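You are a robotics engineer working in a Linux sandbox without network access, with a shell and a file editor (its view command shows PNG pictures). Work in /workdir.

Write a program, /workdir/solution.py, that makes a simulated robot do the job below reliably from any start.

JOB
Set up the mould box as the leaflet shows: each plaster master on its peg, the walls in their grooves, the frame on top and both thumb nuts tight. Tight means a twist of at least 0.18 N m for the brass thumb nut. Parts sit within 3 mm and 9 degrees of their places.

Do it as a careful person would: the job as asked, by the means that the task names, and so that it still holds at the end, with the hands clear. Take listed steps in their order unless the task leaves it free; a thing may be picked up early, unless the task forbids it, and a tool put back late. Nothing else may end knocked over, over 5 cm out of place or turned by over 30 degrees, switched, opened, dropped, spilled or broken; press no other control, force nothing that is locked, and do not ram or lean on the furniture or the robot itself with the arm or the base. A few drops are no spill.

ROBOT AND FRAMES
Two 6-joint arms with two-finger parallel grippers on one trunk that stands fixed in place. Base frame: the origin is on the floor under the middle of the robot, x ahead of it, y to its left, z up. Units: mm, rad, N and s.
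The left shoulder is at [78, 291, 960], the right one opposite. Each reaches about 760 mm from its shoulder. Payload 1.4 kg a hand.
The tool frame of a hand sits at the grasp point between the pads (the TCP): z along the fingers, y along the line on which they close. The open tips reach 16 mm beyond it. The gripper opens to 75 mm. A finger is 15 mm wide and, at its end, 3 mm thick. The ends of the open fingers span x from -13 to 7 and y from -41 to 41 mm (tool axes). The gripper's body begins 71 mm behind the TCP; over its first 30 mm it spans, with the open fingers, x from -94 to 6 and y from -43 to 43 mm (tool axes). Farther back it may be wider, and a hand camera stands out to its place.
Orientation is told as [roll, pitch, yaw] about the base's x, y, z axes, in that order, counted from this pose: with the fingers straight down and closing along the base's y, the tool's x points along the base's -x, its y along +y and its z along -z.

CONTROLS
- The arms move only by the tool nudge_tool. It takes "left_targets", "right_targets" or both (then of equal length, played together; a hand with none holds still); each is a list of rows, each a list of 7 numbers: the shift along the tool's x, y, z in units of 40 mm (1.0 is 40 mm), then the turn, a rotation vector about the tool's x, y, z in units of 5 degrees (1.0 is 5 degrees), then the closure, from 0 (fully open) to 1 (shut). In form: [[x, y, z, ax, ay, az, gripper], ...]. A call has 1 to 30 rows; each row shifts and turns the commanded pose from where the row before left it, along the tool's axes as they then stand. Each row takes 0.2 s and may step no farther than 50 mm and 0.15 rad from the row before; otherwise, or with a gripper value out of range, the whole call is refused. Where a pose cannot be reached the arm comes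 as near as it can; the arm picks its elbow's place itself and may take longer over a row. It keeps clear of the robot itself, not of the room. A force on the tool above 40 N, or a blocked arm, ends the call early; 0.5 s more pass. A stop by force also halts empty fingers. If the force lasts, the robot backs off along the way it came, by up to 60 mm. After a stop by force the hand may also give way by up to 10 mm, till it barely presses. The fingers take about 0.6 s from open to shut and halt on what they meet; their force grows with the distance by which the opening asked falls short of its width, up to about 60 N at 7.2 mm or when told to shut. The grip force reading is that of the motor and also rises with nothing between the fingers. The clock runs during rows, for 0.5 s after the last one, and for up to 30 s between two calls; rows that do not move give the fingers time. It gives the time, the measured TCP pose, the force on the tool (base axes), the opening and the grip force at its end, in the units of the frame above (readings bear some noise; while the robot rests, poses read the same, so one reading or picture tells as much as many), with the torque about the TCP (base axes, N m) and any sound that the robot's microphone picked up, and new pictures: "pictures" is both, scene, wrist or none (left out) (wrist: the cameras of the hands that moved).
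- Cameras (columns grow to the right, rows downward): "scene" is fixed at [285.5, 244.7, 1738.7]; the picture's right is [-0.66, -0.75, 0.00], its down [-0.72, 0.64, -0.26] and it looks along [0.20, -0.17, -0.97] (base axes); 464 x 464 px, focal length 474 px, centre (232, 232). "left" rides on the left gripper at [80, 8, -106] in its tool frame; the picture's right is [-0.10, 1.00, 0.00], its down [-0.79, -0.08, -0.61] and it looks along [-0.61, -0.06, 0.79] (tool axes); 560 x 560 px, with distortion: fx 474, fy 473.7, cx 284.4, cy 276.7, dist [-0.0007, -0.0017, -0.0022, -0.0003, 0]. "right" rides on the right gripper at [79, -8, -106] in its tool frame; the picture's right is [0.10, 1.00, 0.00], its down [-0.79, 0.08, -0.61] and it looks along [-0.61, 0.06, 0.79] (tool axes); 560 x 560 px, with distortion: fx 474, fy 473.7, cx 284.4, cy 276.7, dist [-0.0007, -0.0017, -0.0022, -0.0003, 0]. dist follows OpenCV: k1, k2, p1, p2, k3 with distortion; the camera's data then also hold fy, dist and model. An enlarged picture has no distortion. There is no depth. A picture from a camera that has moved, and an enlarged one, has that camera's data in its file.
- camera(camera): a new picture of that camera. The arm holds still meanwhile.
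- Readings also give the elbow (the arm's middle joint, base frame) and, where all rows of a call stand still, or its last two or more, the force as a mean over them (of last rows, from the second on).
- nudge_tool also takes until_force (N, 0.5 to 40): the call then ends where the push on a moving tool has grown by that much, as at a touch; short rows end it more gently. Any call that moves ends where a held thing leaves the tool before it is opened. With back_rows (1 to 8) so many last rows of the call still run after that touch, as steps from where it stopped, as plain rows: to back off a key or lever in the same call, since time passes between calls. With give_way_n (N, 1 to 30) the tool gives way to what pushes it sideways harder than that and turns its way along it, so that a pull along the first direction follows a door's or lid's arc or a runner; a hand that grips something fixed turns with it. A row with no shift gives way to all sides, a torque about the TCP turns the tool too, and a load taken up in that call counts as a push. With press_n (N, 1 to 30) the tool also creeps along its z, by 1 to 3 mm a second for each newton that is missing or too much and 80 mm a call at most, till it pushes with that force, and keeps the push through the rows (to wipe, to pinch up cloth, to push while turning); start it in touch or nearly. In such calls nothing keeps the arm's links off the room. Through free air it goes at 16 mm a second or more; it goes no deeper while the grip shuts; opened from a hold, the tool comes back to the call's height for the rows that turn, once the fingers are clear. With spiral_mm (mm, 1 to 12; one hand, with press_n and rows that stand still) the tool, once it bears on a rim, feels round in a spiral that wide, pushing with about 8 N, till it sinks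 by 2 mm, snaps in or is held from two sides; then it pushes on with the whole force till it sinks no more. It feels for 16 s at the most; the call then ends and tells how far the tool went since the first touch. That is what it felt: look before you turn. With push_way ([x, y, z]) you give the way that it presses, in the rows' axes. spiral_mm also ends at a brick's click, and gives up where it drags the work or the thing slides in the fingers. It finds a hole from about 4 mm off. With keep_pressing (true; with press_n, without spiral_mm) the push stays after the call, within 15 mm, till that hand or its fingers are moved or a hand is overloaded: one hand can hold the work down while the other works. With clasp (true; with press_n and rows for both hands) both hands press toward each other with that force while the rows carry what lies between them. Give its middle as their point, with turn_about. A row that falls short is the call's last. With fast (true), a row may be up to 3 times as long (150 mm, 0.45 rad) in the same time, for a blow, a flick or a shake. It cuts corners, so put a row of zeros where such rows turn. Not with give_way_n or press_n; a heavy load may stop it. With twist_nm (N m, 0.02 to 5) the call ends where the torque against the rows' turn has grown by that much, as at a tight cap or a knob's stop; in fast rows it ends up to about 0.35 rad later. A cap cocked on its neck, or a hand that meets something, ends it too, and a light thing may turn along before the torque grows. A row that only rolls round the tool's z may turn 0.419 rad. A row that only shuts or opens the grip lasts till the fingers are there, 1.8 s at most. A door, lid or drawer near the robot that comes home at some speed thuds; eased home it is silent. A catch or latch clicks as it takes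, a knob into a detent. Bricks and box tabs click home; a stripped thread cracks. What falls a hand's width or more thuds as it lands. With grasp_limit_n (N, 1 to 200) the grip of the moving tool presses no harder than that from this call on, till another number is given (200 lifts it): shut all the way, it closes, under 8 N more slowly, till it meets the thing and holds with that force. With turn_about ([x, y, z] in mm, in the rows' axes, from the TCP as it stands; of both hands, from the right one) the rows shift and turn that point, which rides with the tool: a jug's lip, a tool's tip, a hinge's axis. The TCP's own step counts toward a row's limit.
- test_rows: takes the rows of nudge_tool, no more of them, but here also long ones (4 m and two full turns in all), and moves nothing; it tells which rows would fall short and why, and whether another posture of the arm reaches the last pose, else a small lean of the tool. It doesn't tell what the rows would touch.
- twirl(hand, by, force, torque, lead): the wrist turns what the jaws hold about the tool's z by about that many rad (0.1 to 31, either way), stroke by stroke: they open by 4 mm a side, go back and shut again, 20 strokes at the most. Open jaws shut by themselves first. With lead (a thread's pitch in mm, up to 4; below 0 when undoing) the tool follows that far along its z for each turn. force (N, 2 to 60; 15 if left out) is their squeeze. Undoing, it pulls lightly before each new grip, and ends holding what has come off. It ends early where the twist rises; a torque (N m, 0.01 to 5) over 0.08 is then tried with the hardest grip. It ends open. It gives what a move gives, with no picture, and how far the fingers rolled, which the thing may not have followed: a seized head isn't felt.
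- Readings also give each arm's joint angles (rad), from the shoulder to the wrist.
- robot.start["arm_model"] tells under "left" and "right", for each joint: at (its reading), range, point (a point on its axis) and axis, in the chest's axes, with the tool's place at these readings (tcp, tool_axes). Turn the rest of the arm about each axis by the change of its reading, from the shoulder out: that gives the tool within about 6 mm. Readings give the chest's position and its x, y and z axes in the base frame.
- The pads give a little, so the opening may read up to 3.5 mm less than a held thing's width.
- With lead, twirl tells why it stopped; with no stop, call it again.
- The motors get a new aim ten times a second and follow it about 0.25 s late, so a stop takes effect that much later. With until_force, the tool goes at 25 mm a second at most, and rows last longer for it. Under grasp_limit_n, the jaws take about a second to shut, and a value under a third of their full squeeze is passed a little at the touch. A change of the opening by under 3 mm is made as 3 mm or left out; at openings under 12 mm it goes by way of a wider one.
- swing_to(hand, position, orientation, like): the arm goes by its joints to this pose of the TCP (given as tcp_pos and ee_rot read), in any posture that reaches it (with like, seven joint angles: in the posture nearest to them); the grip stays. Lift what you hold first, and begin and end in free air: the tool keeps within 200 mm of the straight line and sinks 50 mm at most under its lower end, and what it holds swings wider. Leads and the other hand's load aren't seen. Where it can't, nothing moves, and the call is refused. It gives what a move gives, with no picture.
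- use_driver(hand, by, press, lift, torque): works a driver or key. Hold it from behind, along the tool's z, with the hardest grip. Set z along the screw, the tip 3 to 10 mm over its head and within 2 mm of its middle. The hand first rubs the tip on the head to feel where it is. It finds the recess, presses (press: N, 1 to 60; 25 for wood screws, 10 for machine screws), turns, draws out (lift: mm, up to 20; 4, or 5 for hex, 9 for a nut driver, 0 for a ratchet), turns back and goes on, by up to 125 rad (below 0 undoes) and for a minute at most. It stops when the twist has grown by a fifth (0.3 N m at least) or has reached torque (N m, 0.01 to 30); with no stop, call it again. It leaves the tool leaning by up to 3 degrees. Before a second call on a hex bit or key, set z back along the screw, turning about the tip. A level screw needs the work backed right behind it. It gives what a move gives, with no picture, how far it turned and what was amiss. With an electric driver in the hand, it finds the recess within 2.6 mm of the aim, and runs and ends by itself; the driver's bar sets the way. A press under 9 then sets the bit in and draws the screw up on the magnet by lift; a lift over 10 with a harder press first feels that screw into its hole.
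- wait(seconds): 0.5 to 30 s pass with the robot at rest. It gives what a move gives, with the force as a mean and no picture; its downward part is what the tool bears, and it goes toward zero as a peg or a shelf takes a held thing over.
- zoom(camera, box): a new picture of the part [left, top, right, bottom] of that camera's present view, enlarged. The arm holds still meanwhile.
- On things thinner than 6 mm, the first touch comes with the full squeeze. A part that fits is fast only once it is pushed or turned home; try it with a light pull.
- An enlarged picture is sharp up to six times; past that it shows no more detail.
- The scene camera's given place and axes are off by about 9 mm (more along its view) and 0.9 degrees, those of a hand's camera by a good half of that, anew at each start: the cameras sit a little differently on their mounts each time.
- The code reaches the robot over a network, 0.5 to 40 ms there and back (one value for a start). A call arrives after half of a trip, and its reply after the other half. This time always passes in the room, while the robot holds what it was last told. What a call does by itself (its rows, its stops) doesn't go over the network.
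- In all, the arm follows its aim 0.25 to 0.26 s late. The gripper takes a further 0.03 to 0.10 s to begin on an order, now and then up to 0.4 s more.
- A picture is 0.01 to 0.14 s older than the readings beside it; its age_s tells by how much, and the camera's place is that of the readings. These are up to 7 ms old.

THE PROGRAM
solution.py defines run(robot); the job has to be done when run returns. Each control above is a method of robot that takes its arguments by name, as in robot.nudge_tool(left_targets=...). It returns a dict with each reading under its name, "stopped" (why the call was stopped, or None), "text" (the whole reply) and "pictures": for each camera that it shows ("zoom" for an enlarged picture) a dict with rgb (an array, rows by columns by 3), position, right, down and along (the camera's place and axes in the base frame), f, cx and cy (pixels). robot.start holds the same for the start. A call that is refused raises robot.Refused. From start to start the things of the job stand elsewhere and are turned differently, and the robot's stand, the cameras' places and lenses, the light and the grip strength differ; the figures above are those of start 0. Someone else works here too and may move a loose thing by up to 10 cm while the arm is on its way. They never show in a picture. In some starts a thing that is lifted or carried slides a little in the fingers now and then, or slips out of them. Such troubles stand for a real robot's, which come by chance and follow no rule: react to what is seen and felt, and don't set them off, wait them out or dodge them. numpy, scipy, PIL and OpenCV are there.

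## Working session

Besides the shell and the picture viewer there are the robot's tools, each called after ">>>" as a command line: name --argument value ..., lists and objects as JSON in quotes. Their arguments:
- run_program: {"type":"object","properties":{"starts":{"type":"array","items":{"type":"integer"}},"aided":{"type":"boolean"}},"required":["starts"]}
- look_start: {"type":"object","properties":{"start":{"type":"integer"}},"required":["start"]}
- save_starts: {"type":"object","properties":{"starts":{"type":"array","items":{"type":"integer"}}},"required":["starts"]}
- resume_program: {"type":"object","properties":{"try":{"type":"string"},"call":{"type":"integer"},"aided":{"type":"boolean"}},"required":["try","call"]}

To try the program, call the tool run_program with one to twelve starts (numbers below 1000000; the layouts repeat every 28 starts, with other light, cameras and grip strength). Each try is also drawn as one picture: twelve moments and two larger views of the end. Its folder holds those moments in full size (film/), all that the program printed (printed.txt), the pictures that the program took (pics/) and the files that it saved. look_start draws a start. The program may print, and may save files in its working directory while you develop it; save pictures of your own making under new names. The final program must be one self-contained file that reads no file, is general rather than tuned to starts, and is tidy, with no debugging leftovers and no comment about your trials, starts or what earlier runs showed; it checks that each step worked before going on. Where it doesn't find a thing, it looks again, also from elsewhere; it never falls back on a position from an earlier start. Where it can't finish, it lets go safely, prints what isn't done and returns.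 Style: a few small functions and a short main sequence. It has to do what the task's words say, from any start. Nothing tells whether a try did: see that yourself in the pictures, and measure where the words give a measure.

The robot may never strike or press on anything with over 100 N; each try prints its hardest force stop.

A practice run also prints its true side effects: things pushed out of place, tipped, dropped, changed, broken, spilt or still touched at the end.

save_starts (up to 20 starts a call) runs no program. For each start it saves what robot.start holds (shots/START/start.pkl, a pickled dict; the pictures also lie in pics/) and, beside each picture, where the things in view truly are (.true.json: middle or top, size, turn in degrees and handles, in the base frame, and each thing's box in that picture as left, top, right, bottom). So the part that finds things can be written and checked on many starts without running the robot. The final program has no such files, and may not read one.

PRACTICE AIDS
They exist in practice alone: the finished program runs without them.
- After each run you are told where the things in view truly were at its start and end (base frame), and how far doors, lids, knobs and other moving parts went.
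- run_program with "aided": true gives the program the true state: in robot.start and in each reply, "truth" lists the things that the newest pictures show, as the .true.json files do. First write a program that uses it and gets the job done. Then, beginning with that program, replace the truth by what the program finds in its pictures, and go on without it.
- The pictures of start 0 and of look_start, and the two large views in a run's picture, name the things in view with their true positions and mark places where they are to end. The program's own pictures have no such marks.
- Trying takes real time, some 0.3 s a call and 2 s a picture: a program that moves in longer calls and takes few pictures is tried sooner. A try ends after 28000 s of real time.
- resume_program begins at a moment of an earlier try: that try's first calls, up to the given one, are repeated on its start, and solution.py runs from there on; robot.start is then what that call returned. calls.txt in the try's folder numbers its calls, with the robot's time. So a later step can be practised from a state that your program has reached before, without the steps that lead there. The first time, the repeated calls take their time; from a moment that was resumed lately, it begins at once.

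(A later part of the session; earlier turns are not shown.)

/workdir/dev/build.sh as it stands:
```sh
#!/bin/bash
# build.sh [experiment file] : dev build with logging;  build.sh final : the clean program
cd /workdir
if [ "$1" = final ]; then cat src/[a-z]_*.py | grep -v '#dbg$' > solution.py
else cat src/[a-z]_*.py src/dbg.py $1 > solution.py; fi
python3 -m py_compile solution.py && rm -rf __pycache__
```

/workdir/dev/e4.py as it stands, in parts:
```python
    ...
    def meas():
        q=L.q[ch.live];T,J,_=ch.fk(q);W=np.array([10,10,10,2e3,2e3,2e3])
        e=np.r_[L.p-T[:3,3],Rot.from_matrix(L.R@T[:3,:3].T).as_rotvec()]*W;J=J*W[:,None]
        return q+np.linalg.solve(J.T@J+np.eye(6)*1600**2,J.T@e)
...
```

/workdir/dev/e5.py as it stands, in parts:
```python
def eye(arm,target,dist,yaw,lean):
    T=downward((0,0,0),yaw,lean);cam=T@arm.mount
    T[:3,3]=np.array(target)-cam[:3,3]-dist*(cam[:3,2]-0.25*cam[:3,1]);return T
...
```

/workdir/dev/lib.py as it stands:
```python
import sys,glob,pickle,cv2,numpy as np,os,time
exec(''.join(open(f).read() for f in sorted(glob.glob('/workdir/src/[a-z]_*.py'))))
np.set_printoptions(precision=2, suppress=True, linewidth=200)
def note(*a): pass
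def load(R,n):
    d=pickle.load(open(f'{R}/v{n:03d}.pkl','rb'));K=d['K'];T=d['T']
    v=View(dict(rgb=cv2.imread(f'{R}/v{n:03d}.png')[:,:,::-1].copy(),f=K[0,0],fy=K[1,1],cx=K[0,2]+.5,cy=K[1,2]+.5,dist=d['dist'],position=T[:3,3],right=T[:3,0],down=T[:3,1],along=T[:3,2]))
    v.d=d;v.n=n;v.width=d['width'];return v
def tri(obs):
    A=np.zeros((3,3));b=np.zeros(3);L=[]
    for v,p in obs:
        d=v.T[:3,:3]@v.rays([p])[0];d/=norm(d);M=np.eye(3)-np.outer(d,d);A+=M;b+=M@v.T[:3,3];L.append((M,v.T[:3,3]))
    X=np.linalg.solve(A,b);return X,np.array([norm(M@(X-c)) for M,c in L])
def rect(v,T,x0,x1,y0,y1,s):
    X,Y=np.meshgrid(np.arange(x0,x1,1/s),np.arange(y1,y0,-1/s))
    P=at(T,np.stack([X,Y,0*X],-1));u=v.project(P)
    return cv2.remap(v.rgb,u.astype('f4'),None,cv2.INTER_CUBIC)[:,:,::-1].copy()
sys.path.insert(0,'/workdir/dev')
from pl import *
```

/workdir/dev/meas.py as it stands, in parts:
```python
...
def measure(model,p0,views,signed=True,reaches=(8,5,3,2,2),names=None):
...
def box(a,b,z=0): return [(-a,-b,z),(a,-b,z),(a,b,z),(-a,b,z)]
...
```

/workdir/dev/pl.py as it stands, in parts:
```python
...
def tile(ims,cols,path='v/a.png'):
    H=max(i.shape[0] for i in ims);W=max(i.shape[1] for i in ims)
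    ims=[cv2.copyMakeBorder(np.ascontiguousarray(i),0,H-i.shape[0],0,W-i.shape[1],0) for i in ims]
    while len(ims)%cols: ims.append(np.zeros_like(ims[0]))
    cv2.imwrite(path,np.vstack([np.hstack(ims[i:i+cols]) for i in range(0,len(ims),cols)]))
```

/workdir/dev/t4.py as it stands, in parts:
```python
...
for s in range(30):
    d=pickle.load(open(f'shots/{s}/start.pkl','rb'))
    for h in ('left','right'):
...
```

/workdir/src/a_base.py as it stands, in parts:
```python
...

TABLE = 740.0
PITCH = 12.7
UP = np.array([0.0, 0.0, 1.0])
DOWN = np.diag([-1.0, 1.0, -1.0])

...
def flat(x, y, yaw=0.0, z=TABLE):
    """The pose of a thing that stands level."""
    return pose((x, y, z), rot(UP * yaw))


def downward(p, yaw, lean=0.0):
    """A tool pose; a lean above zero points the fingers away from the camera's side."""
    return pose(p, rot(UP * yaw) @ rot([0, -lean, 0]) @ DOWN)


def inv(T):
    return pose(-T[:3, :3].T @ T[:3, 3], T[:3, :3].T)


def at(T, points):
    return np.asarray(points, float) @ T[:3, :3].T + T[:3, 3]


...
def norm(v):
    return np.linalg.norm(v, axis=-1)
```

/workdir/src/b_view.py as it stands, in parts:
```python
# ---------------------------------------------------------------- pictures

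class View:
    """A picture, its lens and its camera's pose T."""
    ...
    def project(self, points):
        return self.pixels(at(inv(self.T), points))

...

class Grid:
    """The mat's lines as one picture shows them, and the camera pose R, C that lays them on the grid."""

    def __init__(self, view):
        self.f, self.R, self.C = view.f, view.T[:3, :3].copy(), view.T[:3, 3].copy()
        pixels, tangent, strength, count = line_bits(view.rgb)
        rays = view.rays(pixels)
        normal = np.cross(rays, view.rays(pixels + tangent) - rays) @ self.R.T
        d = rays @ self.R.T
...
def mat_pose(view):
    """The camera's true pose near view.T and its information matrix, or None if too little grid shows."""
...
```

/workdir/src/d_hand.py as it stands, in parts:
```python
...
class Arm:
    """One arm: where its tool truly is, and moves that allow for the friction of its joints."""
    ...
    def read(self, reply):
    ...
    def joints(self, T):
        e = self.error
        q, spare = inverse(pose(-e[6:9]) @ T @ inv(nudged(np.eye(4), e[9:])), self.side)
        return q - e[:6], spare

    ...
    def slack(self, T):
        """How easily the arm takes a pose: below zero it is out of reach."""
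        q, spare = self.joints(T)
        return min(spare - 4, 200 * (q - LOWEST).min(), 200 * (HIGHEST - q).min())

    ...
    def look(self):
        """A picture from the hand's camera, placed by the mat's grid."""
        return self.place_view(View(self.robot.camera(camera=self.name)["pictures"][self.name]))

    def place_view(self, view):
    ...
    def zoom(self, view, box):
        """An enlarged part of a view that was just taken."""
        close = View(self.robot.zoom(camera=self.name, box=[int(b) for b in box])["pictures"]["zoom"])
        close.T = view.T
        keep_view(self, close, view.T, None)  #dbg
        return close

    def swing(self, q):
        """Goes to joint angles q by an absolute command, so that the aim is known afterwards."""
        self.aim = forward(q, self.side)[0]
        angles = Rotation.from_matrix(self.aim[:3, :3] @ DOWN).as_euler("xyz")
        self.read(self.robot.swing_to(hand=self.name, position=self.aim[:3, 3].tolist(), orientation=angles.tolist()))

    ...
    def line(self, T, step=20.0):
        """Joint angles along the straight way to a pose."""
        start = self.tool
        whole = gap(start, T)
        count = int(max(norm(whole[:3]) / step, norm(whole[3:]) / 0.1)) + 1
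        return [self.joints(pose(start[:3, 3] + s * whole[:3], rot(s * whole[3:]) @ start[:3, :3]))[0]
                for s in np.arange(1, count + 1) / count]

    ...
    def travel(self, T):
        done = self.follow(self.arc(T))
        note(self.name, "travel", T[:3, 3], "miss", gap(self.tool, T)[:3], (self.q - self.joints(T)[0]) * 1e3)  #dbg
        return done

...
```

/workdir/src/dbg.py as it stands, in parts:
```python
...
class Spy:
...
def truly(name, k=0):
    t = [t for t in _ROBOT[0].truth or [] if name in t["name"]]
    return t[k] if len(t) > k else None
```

View /workdir/v/a.png

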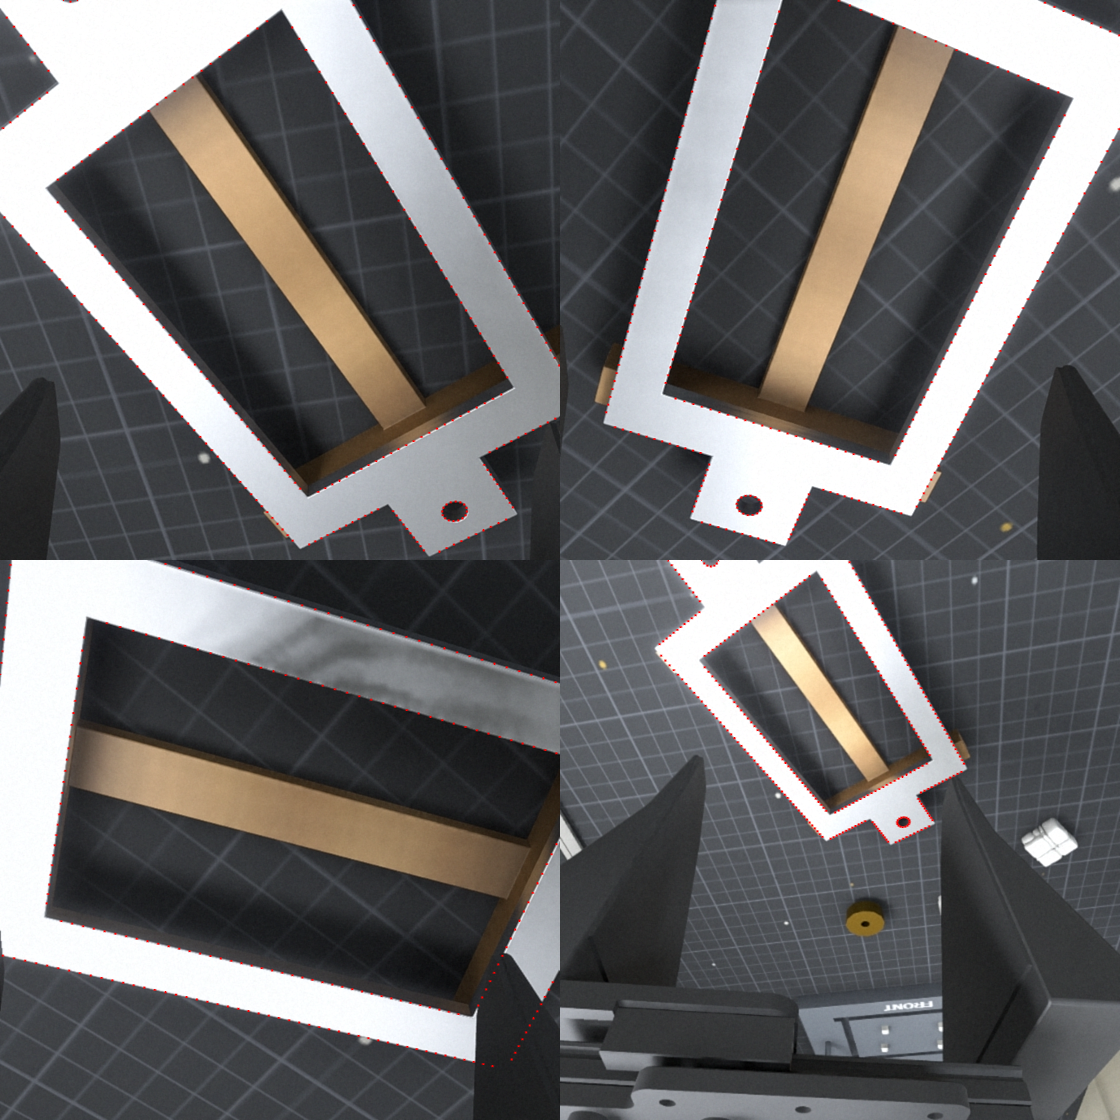

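```bash
cd /workdir && cat > /tmp/t1.py <<'E'
exec(open('/workdir/dev/meas.py').read())
V={n:load(R,n) for n in range(2,96)}
def longw(p):
    x,y,yaw,z,a,b,n0,n1,d=p;T=flat(x,y,np.radians(yaw),z)
    O=[(-a,-b),(-n1,-b),(-n1,-b+d),(-n0,-b+d),(-n0,-b),(n0,-b),(n0,-b+d),(n1,-b+d),(n1,-b),(a,-b),(a,b),(-a,b)]
    return [(at(T,np.c_[O,np.zeros(12)]),[4,3,6,3,40,3,6,3,4,6,40,6])]
W=[V[n] for n in range(10,18)]
p,ims=measure(longw,[529.5,343.6,-75.4,788.7,68,3,55.5,62.5,3],W,signed=False,reaches=(6,4,3,2,2),names='x y yaw z a b n0 n1 d')
TP=flat(479.62,140.34,np.radians(-.46))
print('stud',at(inv(TP),tri([(V[9],(353,68)),(V[4],tuple(V[4].project(at(TP,(-81,0,71.7)))))])[0]))
def draw(v,P,c=(0,0,255)):
    im=v.rgb[:,:,::-1].copy()
    for q in v.project(np.array(P)): cv2.circle(im,tuple((q*16).round().astype(int).tolist()),10,c,-1,cv2.LINE_AA,4)
    return im
t=np.arange(24)*np.pi/12
P=[at(TP,np.c_[s*81+r*np.cos(t),r*np.sin(t),0*t+z]) for s in(1,-1) for r,z in ((3,13.7),(3,50),(3,70.7),(2,71.7))]
P+=[at(TP,np.array(box(h,h,z))+[x,y,0]) for x,y in ((-28,-16),(24,-19),(-26,17),(28,15)) for h,z in((3,13.7),(3,17.2),(1.5,18.7))]
a=draw(V[9],np.vstack(P))
tile([ims[3],ims[5],cv2.resize(a[:280,160:440],None,fx=2,fy=2,interpolation=cv2.INTER_CUBIC),draw(V[4],np.vstack(P))],2)
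E
python3 /tmp/t1.py
```

```text
{'x': 528.41, 'y': 343.31, 'yaw': -74.99, 'z': 788.81, 'a': 68.06, 'b': 2.95, 'n0': 55.46, 'n1': 62.48, 'd': 5.97} n 815 med 0.22
stud [-80.96  -0.23  72.2 ]
```

View /workdir/v/a.png

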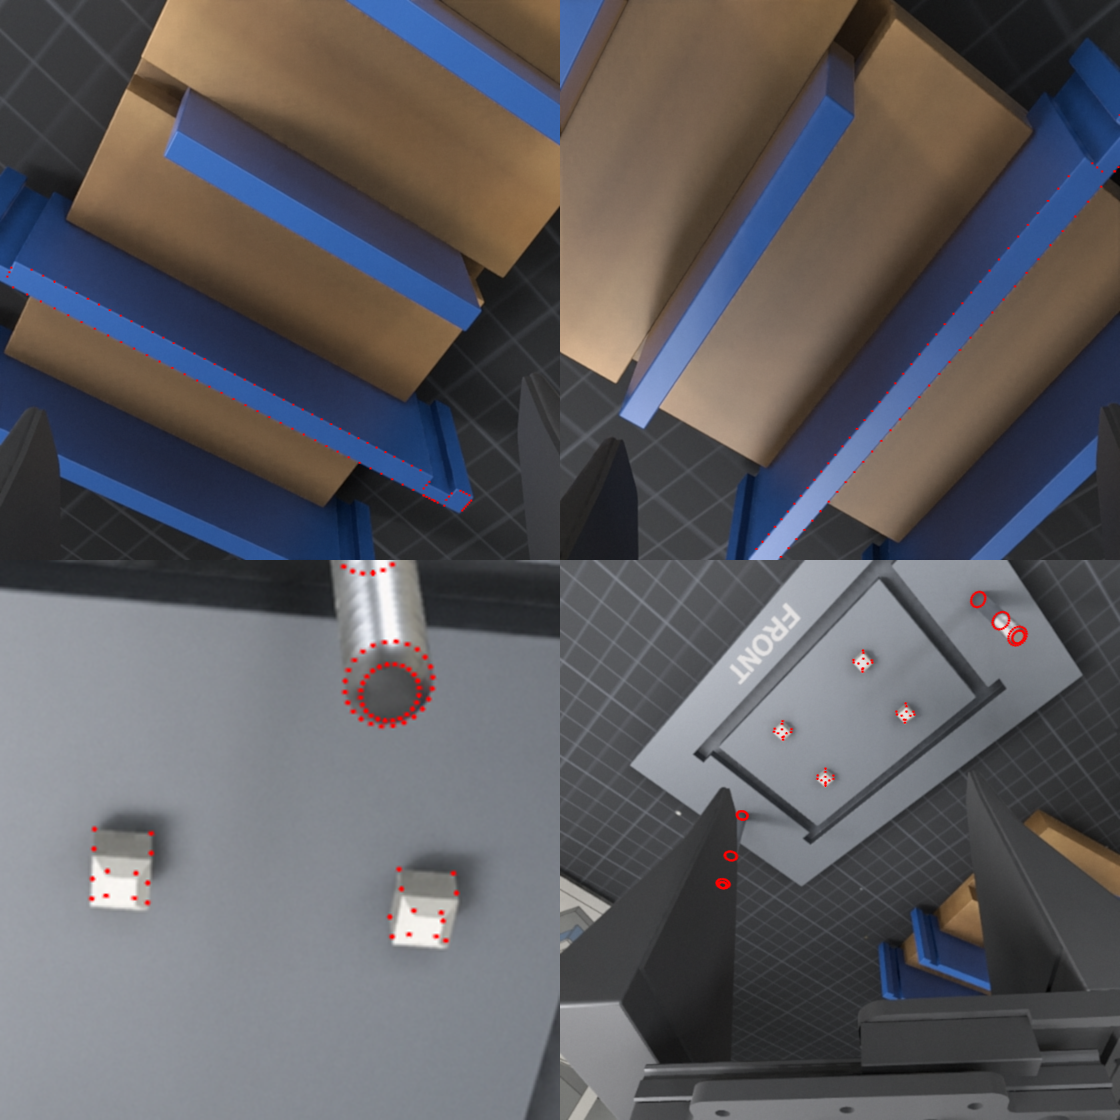

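```bash
cd /workdir && cat > /tmp/t1.py <<'E'
exec(open('/workdir/dev/meas.py').read())
import json
V={n:load(R,n) for n in range(2,96)}
T=flat(528.41,343.31,np.radians(-74.99),788.8)
ims=[rect(V[n],T,50,72,-8,8,14) for n in (11,13,15,17)]+[rect(V[n],T,-72,-50,-8,8,14) for n in (11,13,15,17)]
for im in ims:
    for y in (-3,0,3): cv2.line(im,(0,(8-y)*14),(30,(8-y)*14),(0,0,255));cv2.line(im,(280,(8-y)*14),(310,(8-y)*14),(0,0,255))
tile(ims,4,'v/b.png')
ims=[]
for s in range(30):
    st=pickle.load(open(f'shots/{s}/start.pkl','rb'))
    tr=[t for f in glob.glob(f'shots/{s}/pics/*.true.json') for t in json.load(open(f)) if 'plate' in t['name']]
    if not tr: continue
    t=tr[0];best=None
    for nm in ('left','right'):
        v=View(st['pictures'][nm]);T=flat(*t['centre'][:2],np.radians(t['yaw']),757)
        u=v.project(at(T,box(40,30)))
        if (u>0).all() and (u<[560,420]).all() or ((u>0).all() and (u<560).all()):
            f=mat_pose(v)
            im=rect(v,T,-100,100,-75,75,1.5);cv2.putText(im,str(s),(3,15),0,.5,(0,255,255));ims.append(im)
print(len(ims));tile(ims[:20],4)
E
python3 /tmp/t1.py
```

```text
Traceback (most recent call last):
  File "/tmp/t1.py", line 12, in <module>
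    tr=[t for f in glob.glob(f'shots/{s}/pics/*.true.json') for t in json.load(open(f)) if 'plate' in t['name']]
                                                                                                      ~^^^^^^^^
TypeError: string indices must be integers, not 'str'
```

View /workdir/v/b.png

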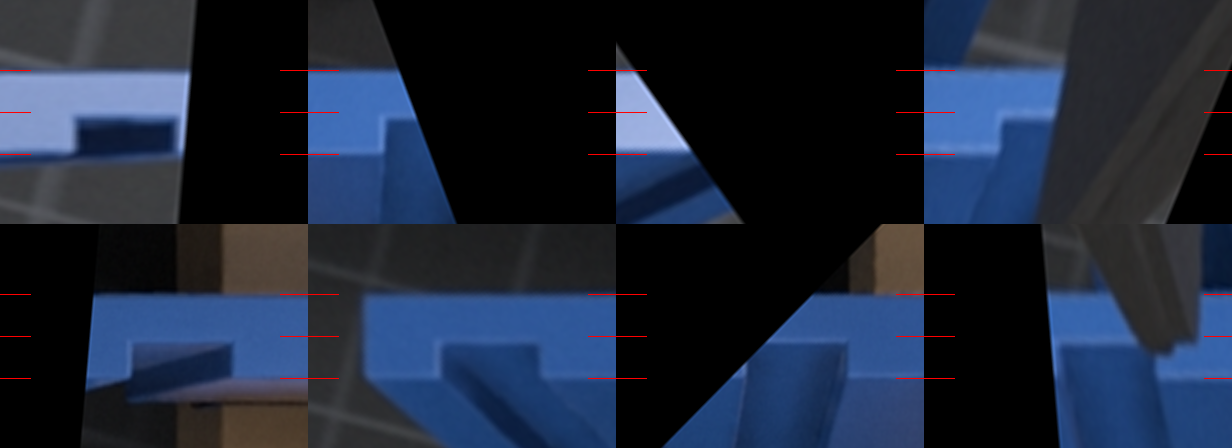

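View /workdir/v/a.png

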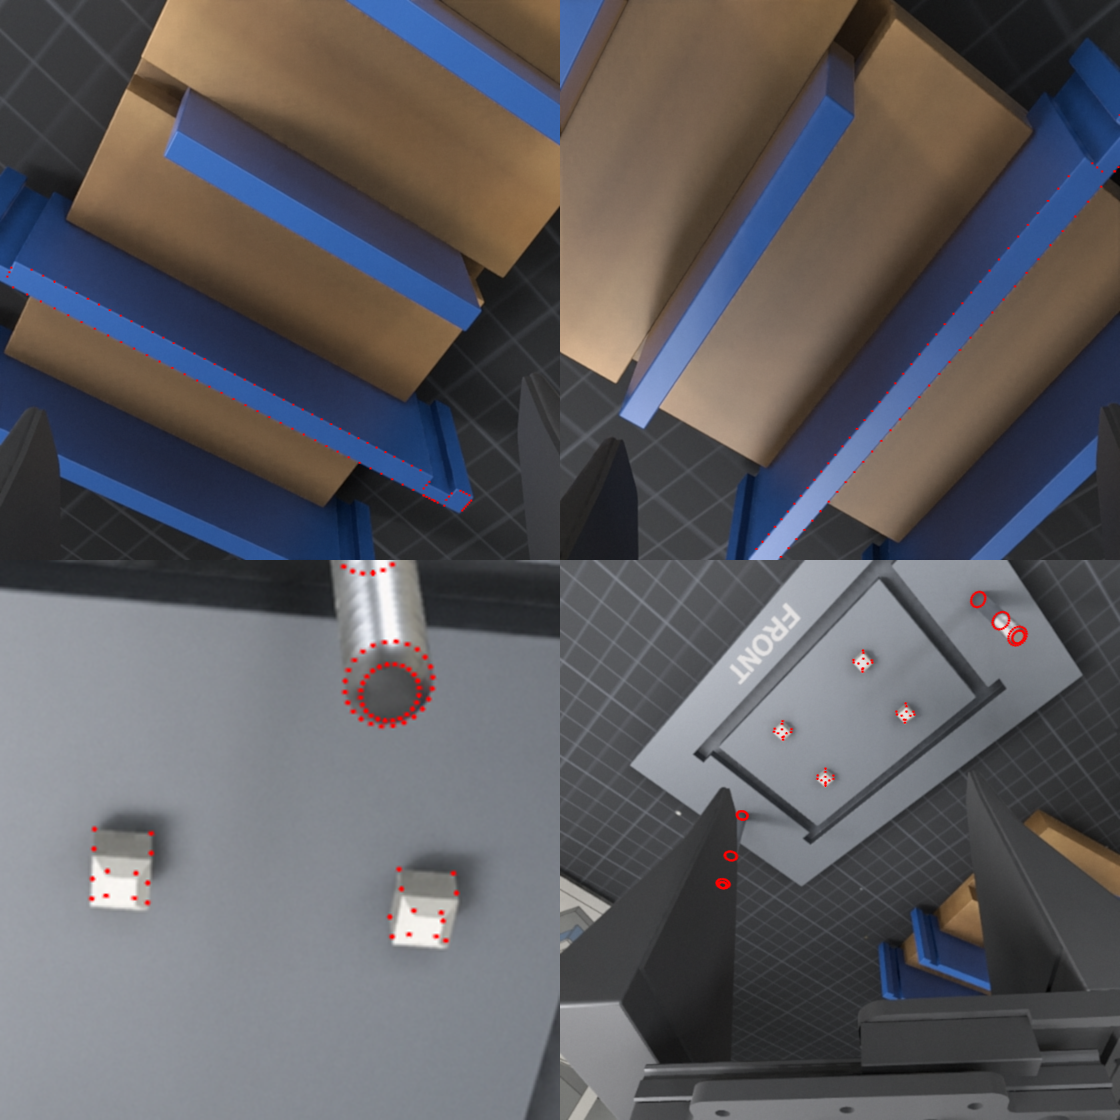

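```bash
cd /workdir && python3 - <<'E'
s=open('src/a_base.py').read()
s=s.replace("TABLE = 740.0\nPITCH = 12.7\n","TABLE = 740.0\nMAT = 740.3\nPITCH = 12.7\n")
open('src/a_base.py','w').write(s)
s=open('src/b_view.py').read()
i=s.index('class Grid:');s=s[:i]+s[i:].replace('TABLE','MAT')
open('src/b_view.py','w').write(s)
E
cat > /tmp/t1.py <<'E'
exec(open('/workdir/dev/lib.py').read())
class Rb: start=pickle.load(open('shots/0/start.pkl','rb'))
A=[Arm(Rb,'left'),Arm(Rb,'right')]
v=View(Rb.start['pictures']['left']);cv2.imwrite('v/c.png',v.rgb[:,:,::-1])
S=[(290,130,1000,-.3,0),(400,330,980,-1.57,0),(250,330,1000,.1,0),(380,230,980,1.4,0),(480,380,950,.1,.15),(450,150,950,-.45,.15)]
m=np.zeros((560,560),'u1');cv2.fillPoly(m,[np.array([(0,400),(140,200),(175,200),(130,420),(400,420),(400,200),(430,200),(560,380),(560,560),(0,560)])],1)
X,Y=np.meshgrid(np.arange(850,130,-2),np.arange(620,-450,-2),indexing='ij');P=np.stack([X,Y,0*X+750],-1);c=np.zeros(X.shape)
for a in A:
    for x,y,z,yaw,lean in S:
        T=downward((x,y*a.side,z),yaw*a.side,lean);print(a.slack(T),a.joints(T)[0]);v.T=T@a.mount;u=v.project(P)
        c+=(cv2.remap(1-m,u.astype('f4'),None,0)>0)*(norm(P-v.T[:3,3])<620)
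im=cv2.applyColorMap((c*40).clip(0,255).astype('u1'),cv2.COLORMAP_JET);im[c==0]=0
cv2.rectangle(im,((620-560)//2,(850-750)//2),((620+345)//2,(850-200)//2),(255,255,255));cv2.imwrite('v/a.png',im)
E
python3 /tmp/t1.py
```

```text
16.02682558050379 [0.59 0.22 1.51 1.42 1.57 0.29]
29.686610588946614 [ 0.04  0.26  1.53  1.35  1.57 -1.53]
19.027485014809862 [-0.15 -0.13  1.87  1.4   1.57 -0.05]
31.957275783976115 [0.08 0.21 1.59 1.34 1.57 1.48]
35.643755074861076 [-0.18  0.67  1.03  1.29  1.56 -0.08]
44.06462677520227 [ 0.37  0.62  1.11  1.26  1.56 -0.08]
16.02682558050379 [0.59 0.22 1.51 1.42 1.57 0.29]
29.686610588946614 [ 0.04  0.26  1.53  1.35  1.57 -1.53]
19.027485014809862 [-0.15 -0.13  1.87  1.4   1.57 -0.05]
31.957275783976115 [0.08 0.21 1.59 1.34 1.57 1.48]
35.643755074861076 [-0.18  0.67  1.03  1.29  1.56 -0.08]
44.06462677520227 [ 0.37  0.62  1.11  1.26  1.56 -0.08]
```

View /workdir/v/a.png

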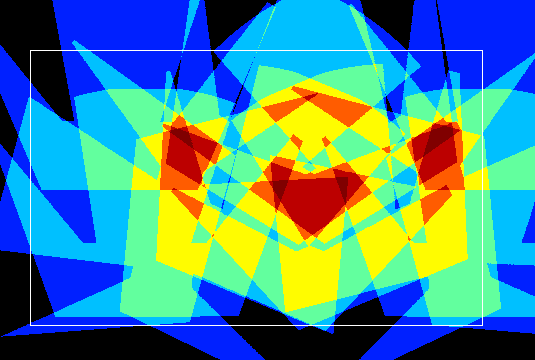

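```bash
cd /workdir && cat > dev/e6.py <<'E'
S=[(290,130,1000,-.3,0),(400,330,980,-1.57,0),(450,150,950,-.45,.15),(470,410,950,.3,.15),(380,230,980,1.4,0),(230,330,1000,.1,0)]
def run(robot):
    robot=Spy(robot);L,R=Arm(robot,'left'),Arm(robot,'right')
    pickle.dump(robot.start,open('start.pkl','wb'))
    L.doubt[6:8,6:8]=np.eye(2)*20**2
    for a in (L,R):
        a.place_view(View(robot.start['pictures'][a.name]));a.swing(a.q)
        R.error[6:8]=L.error[6:8] if a is L else R.error[6:8]
    for a,o in ((L,R),(R,L)):
        o.travel(downward((170,470*o.side,980),.5*o.side))
        for x,y,z,yaw,lean in S:
            a.travel(downward((x,y*a.side,z),yaw*a.side,lean));a.look()
        note('error',a.error[:6]*1e3,a.error[6:12],a.error[12:]*1e3)
    t=truly('leaflet')
    if t:
        P=np.array(t['centre']);a,o=(L,R) if P[1]>0 else (R,L)
        o.travel(downward((170,470*o.side,980),.5*o.side))
        yaw=np.arctan2(P[1]-150*a.side,P[0]-350)
        a.travel(downward((400,150*a.side,930),yaw,.8));v=a.look();u=v.project(P).clip(170,390);a.zoom(v,[*(u-170),*(u+170)])
E
dev/build.sh dev/e6.py
```

```text
(no output)
```

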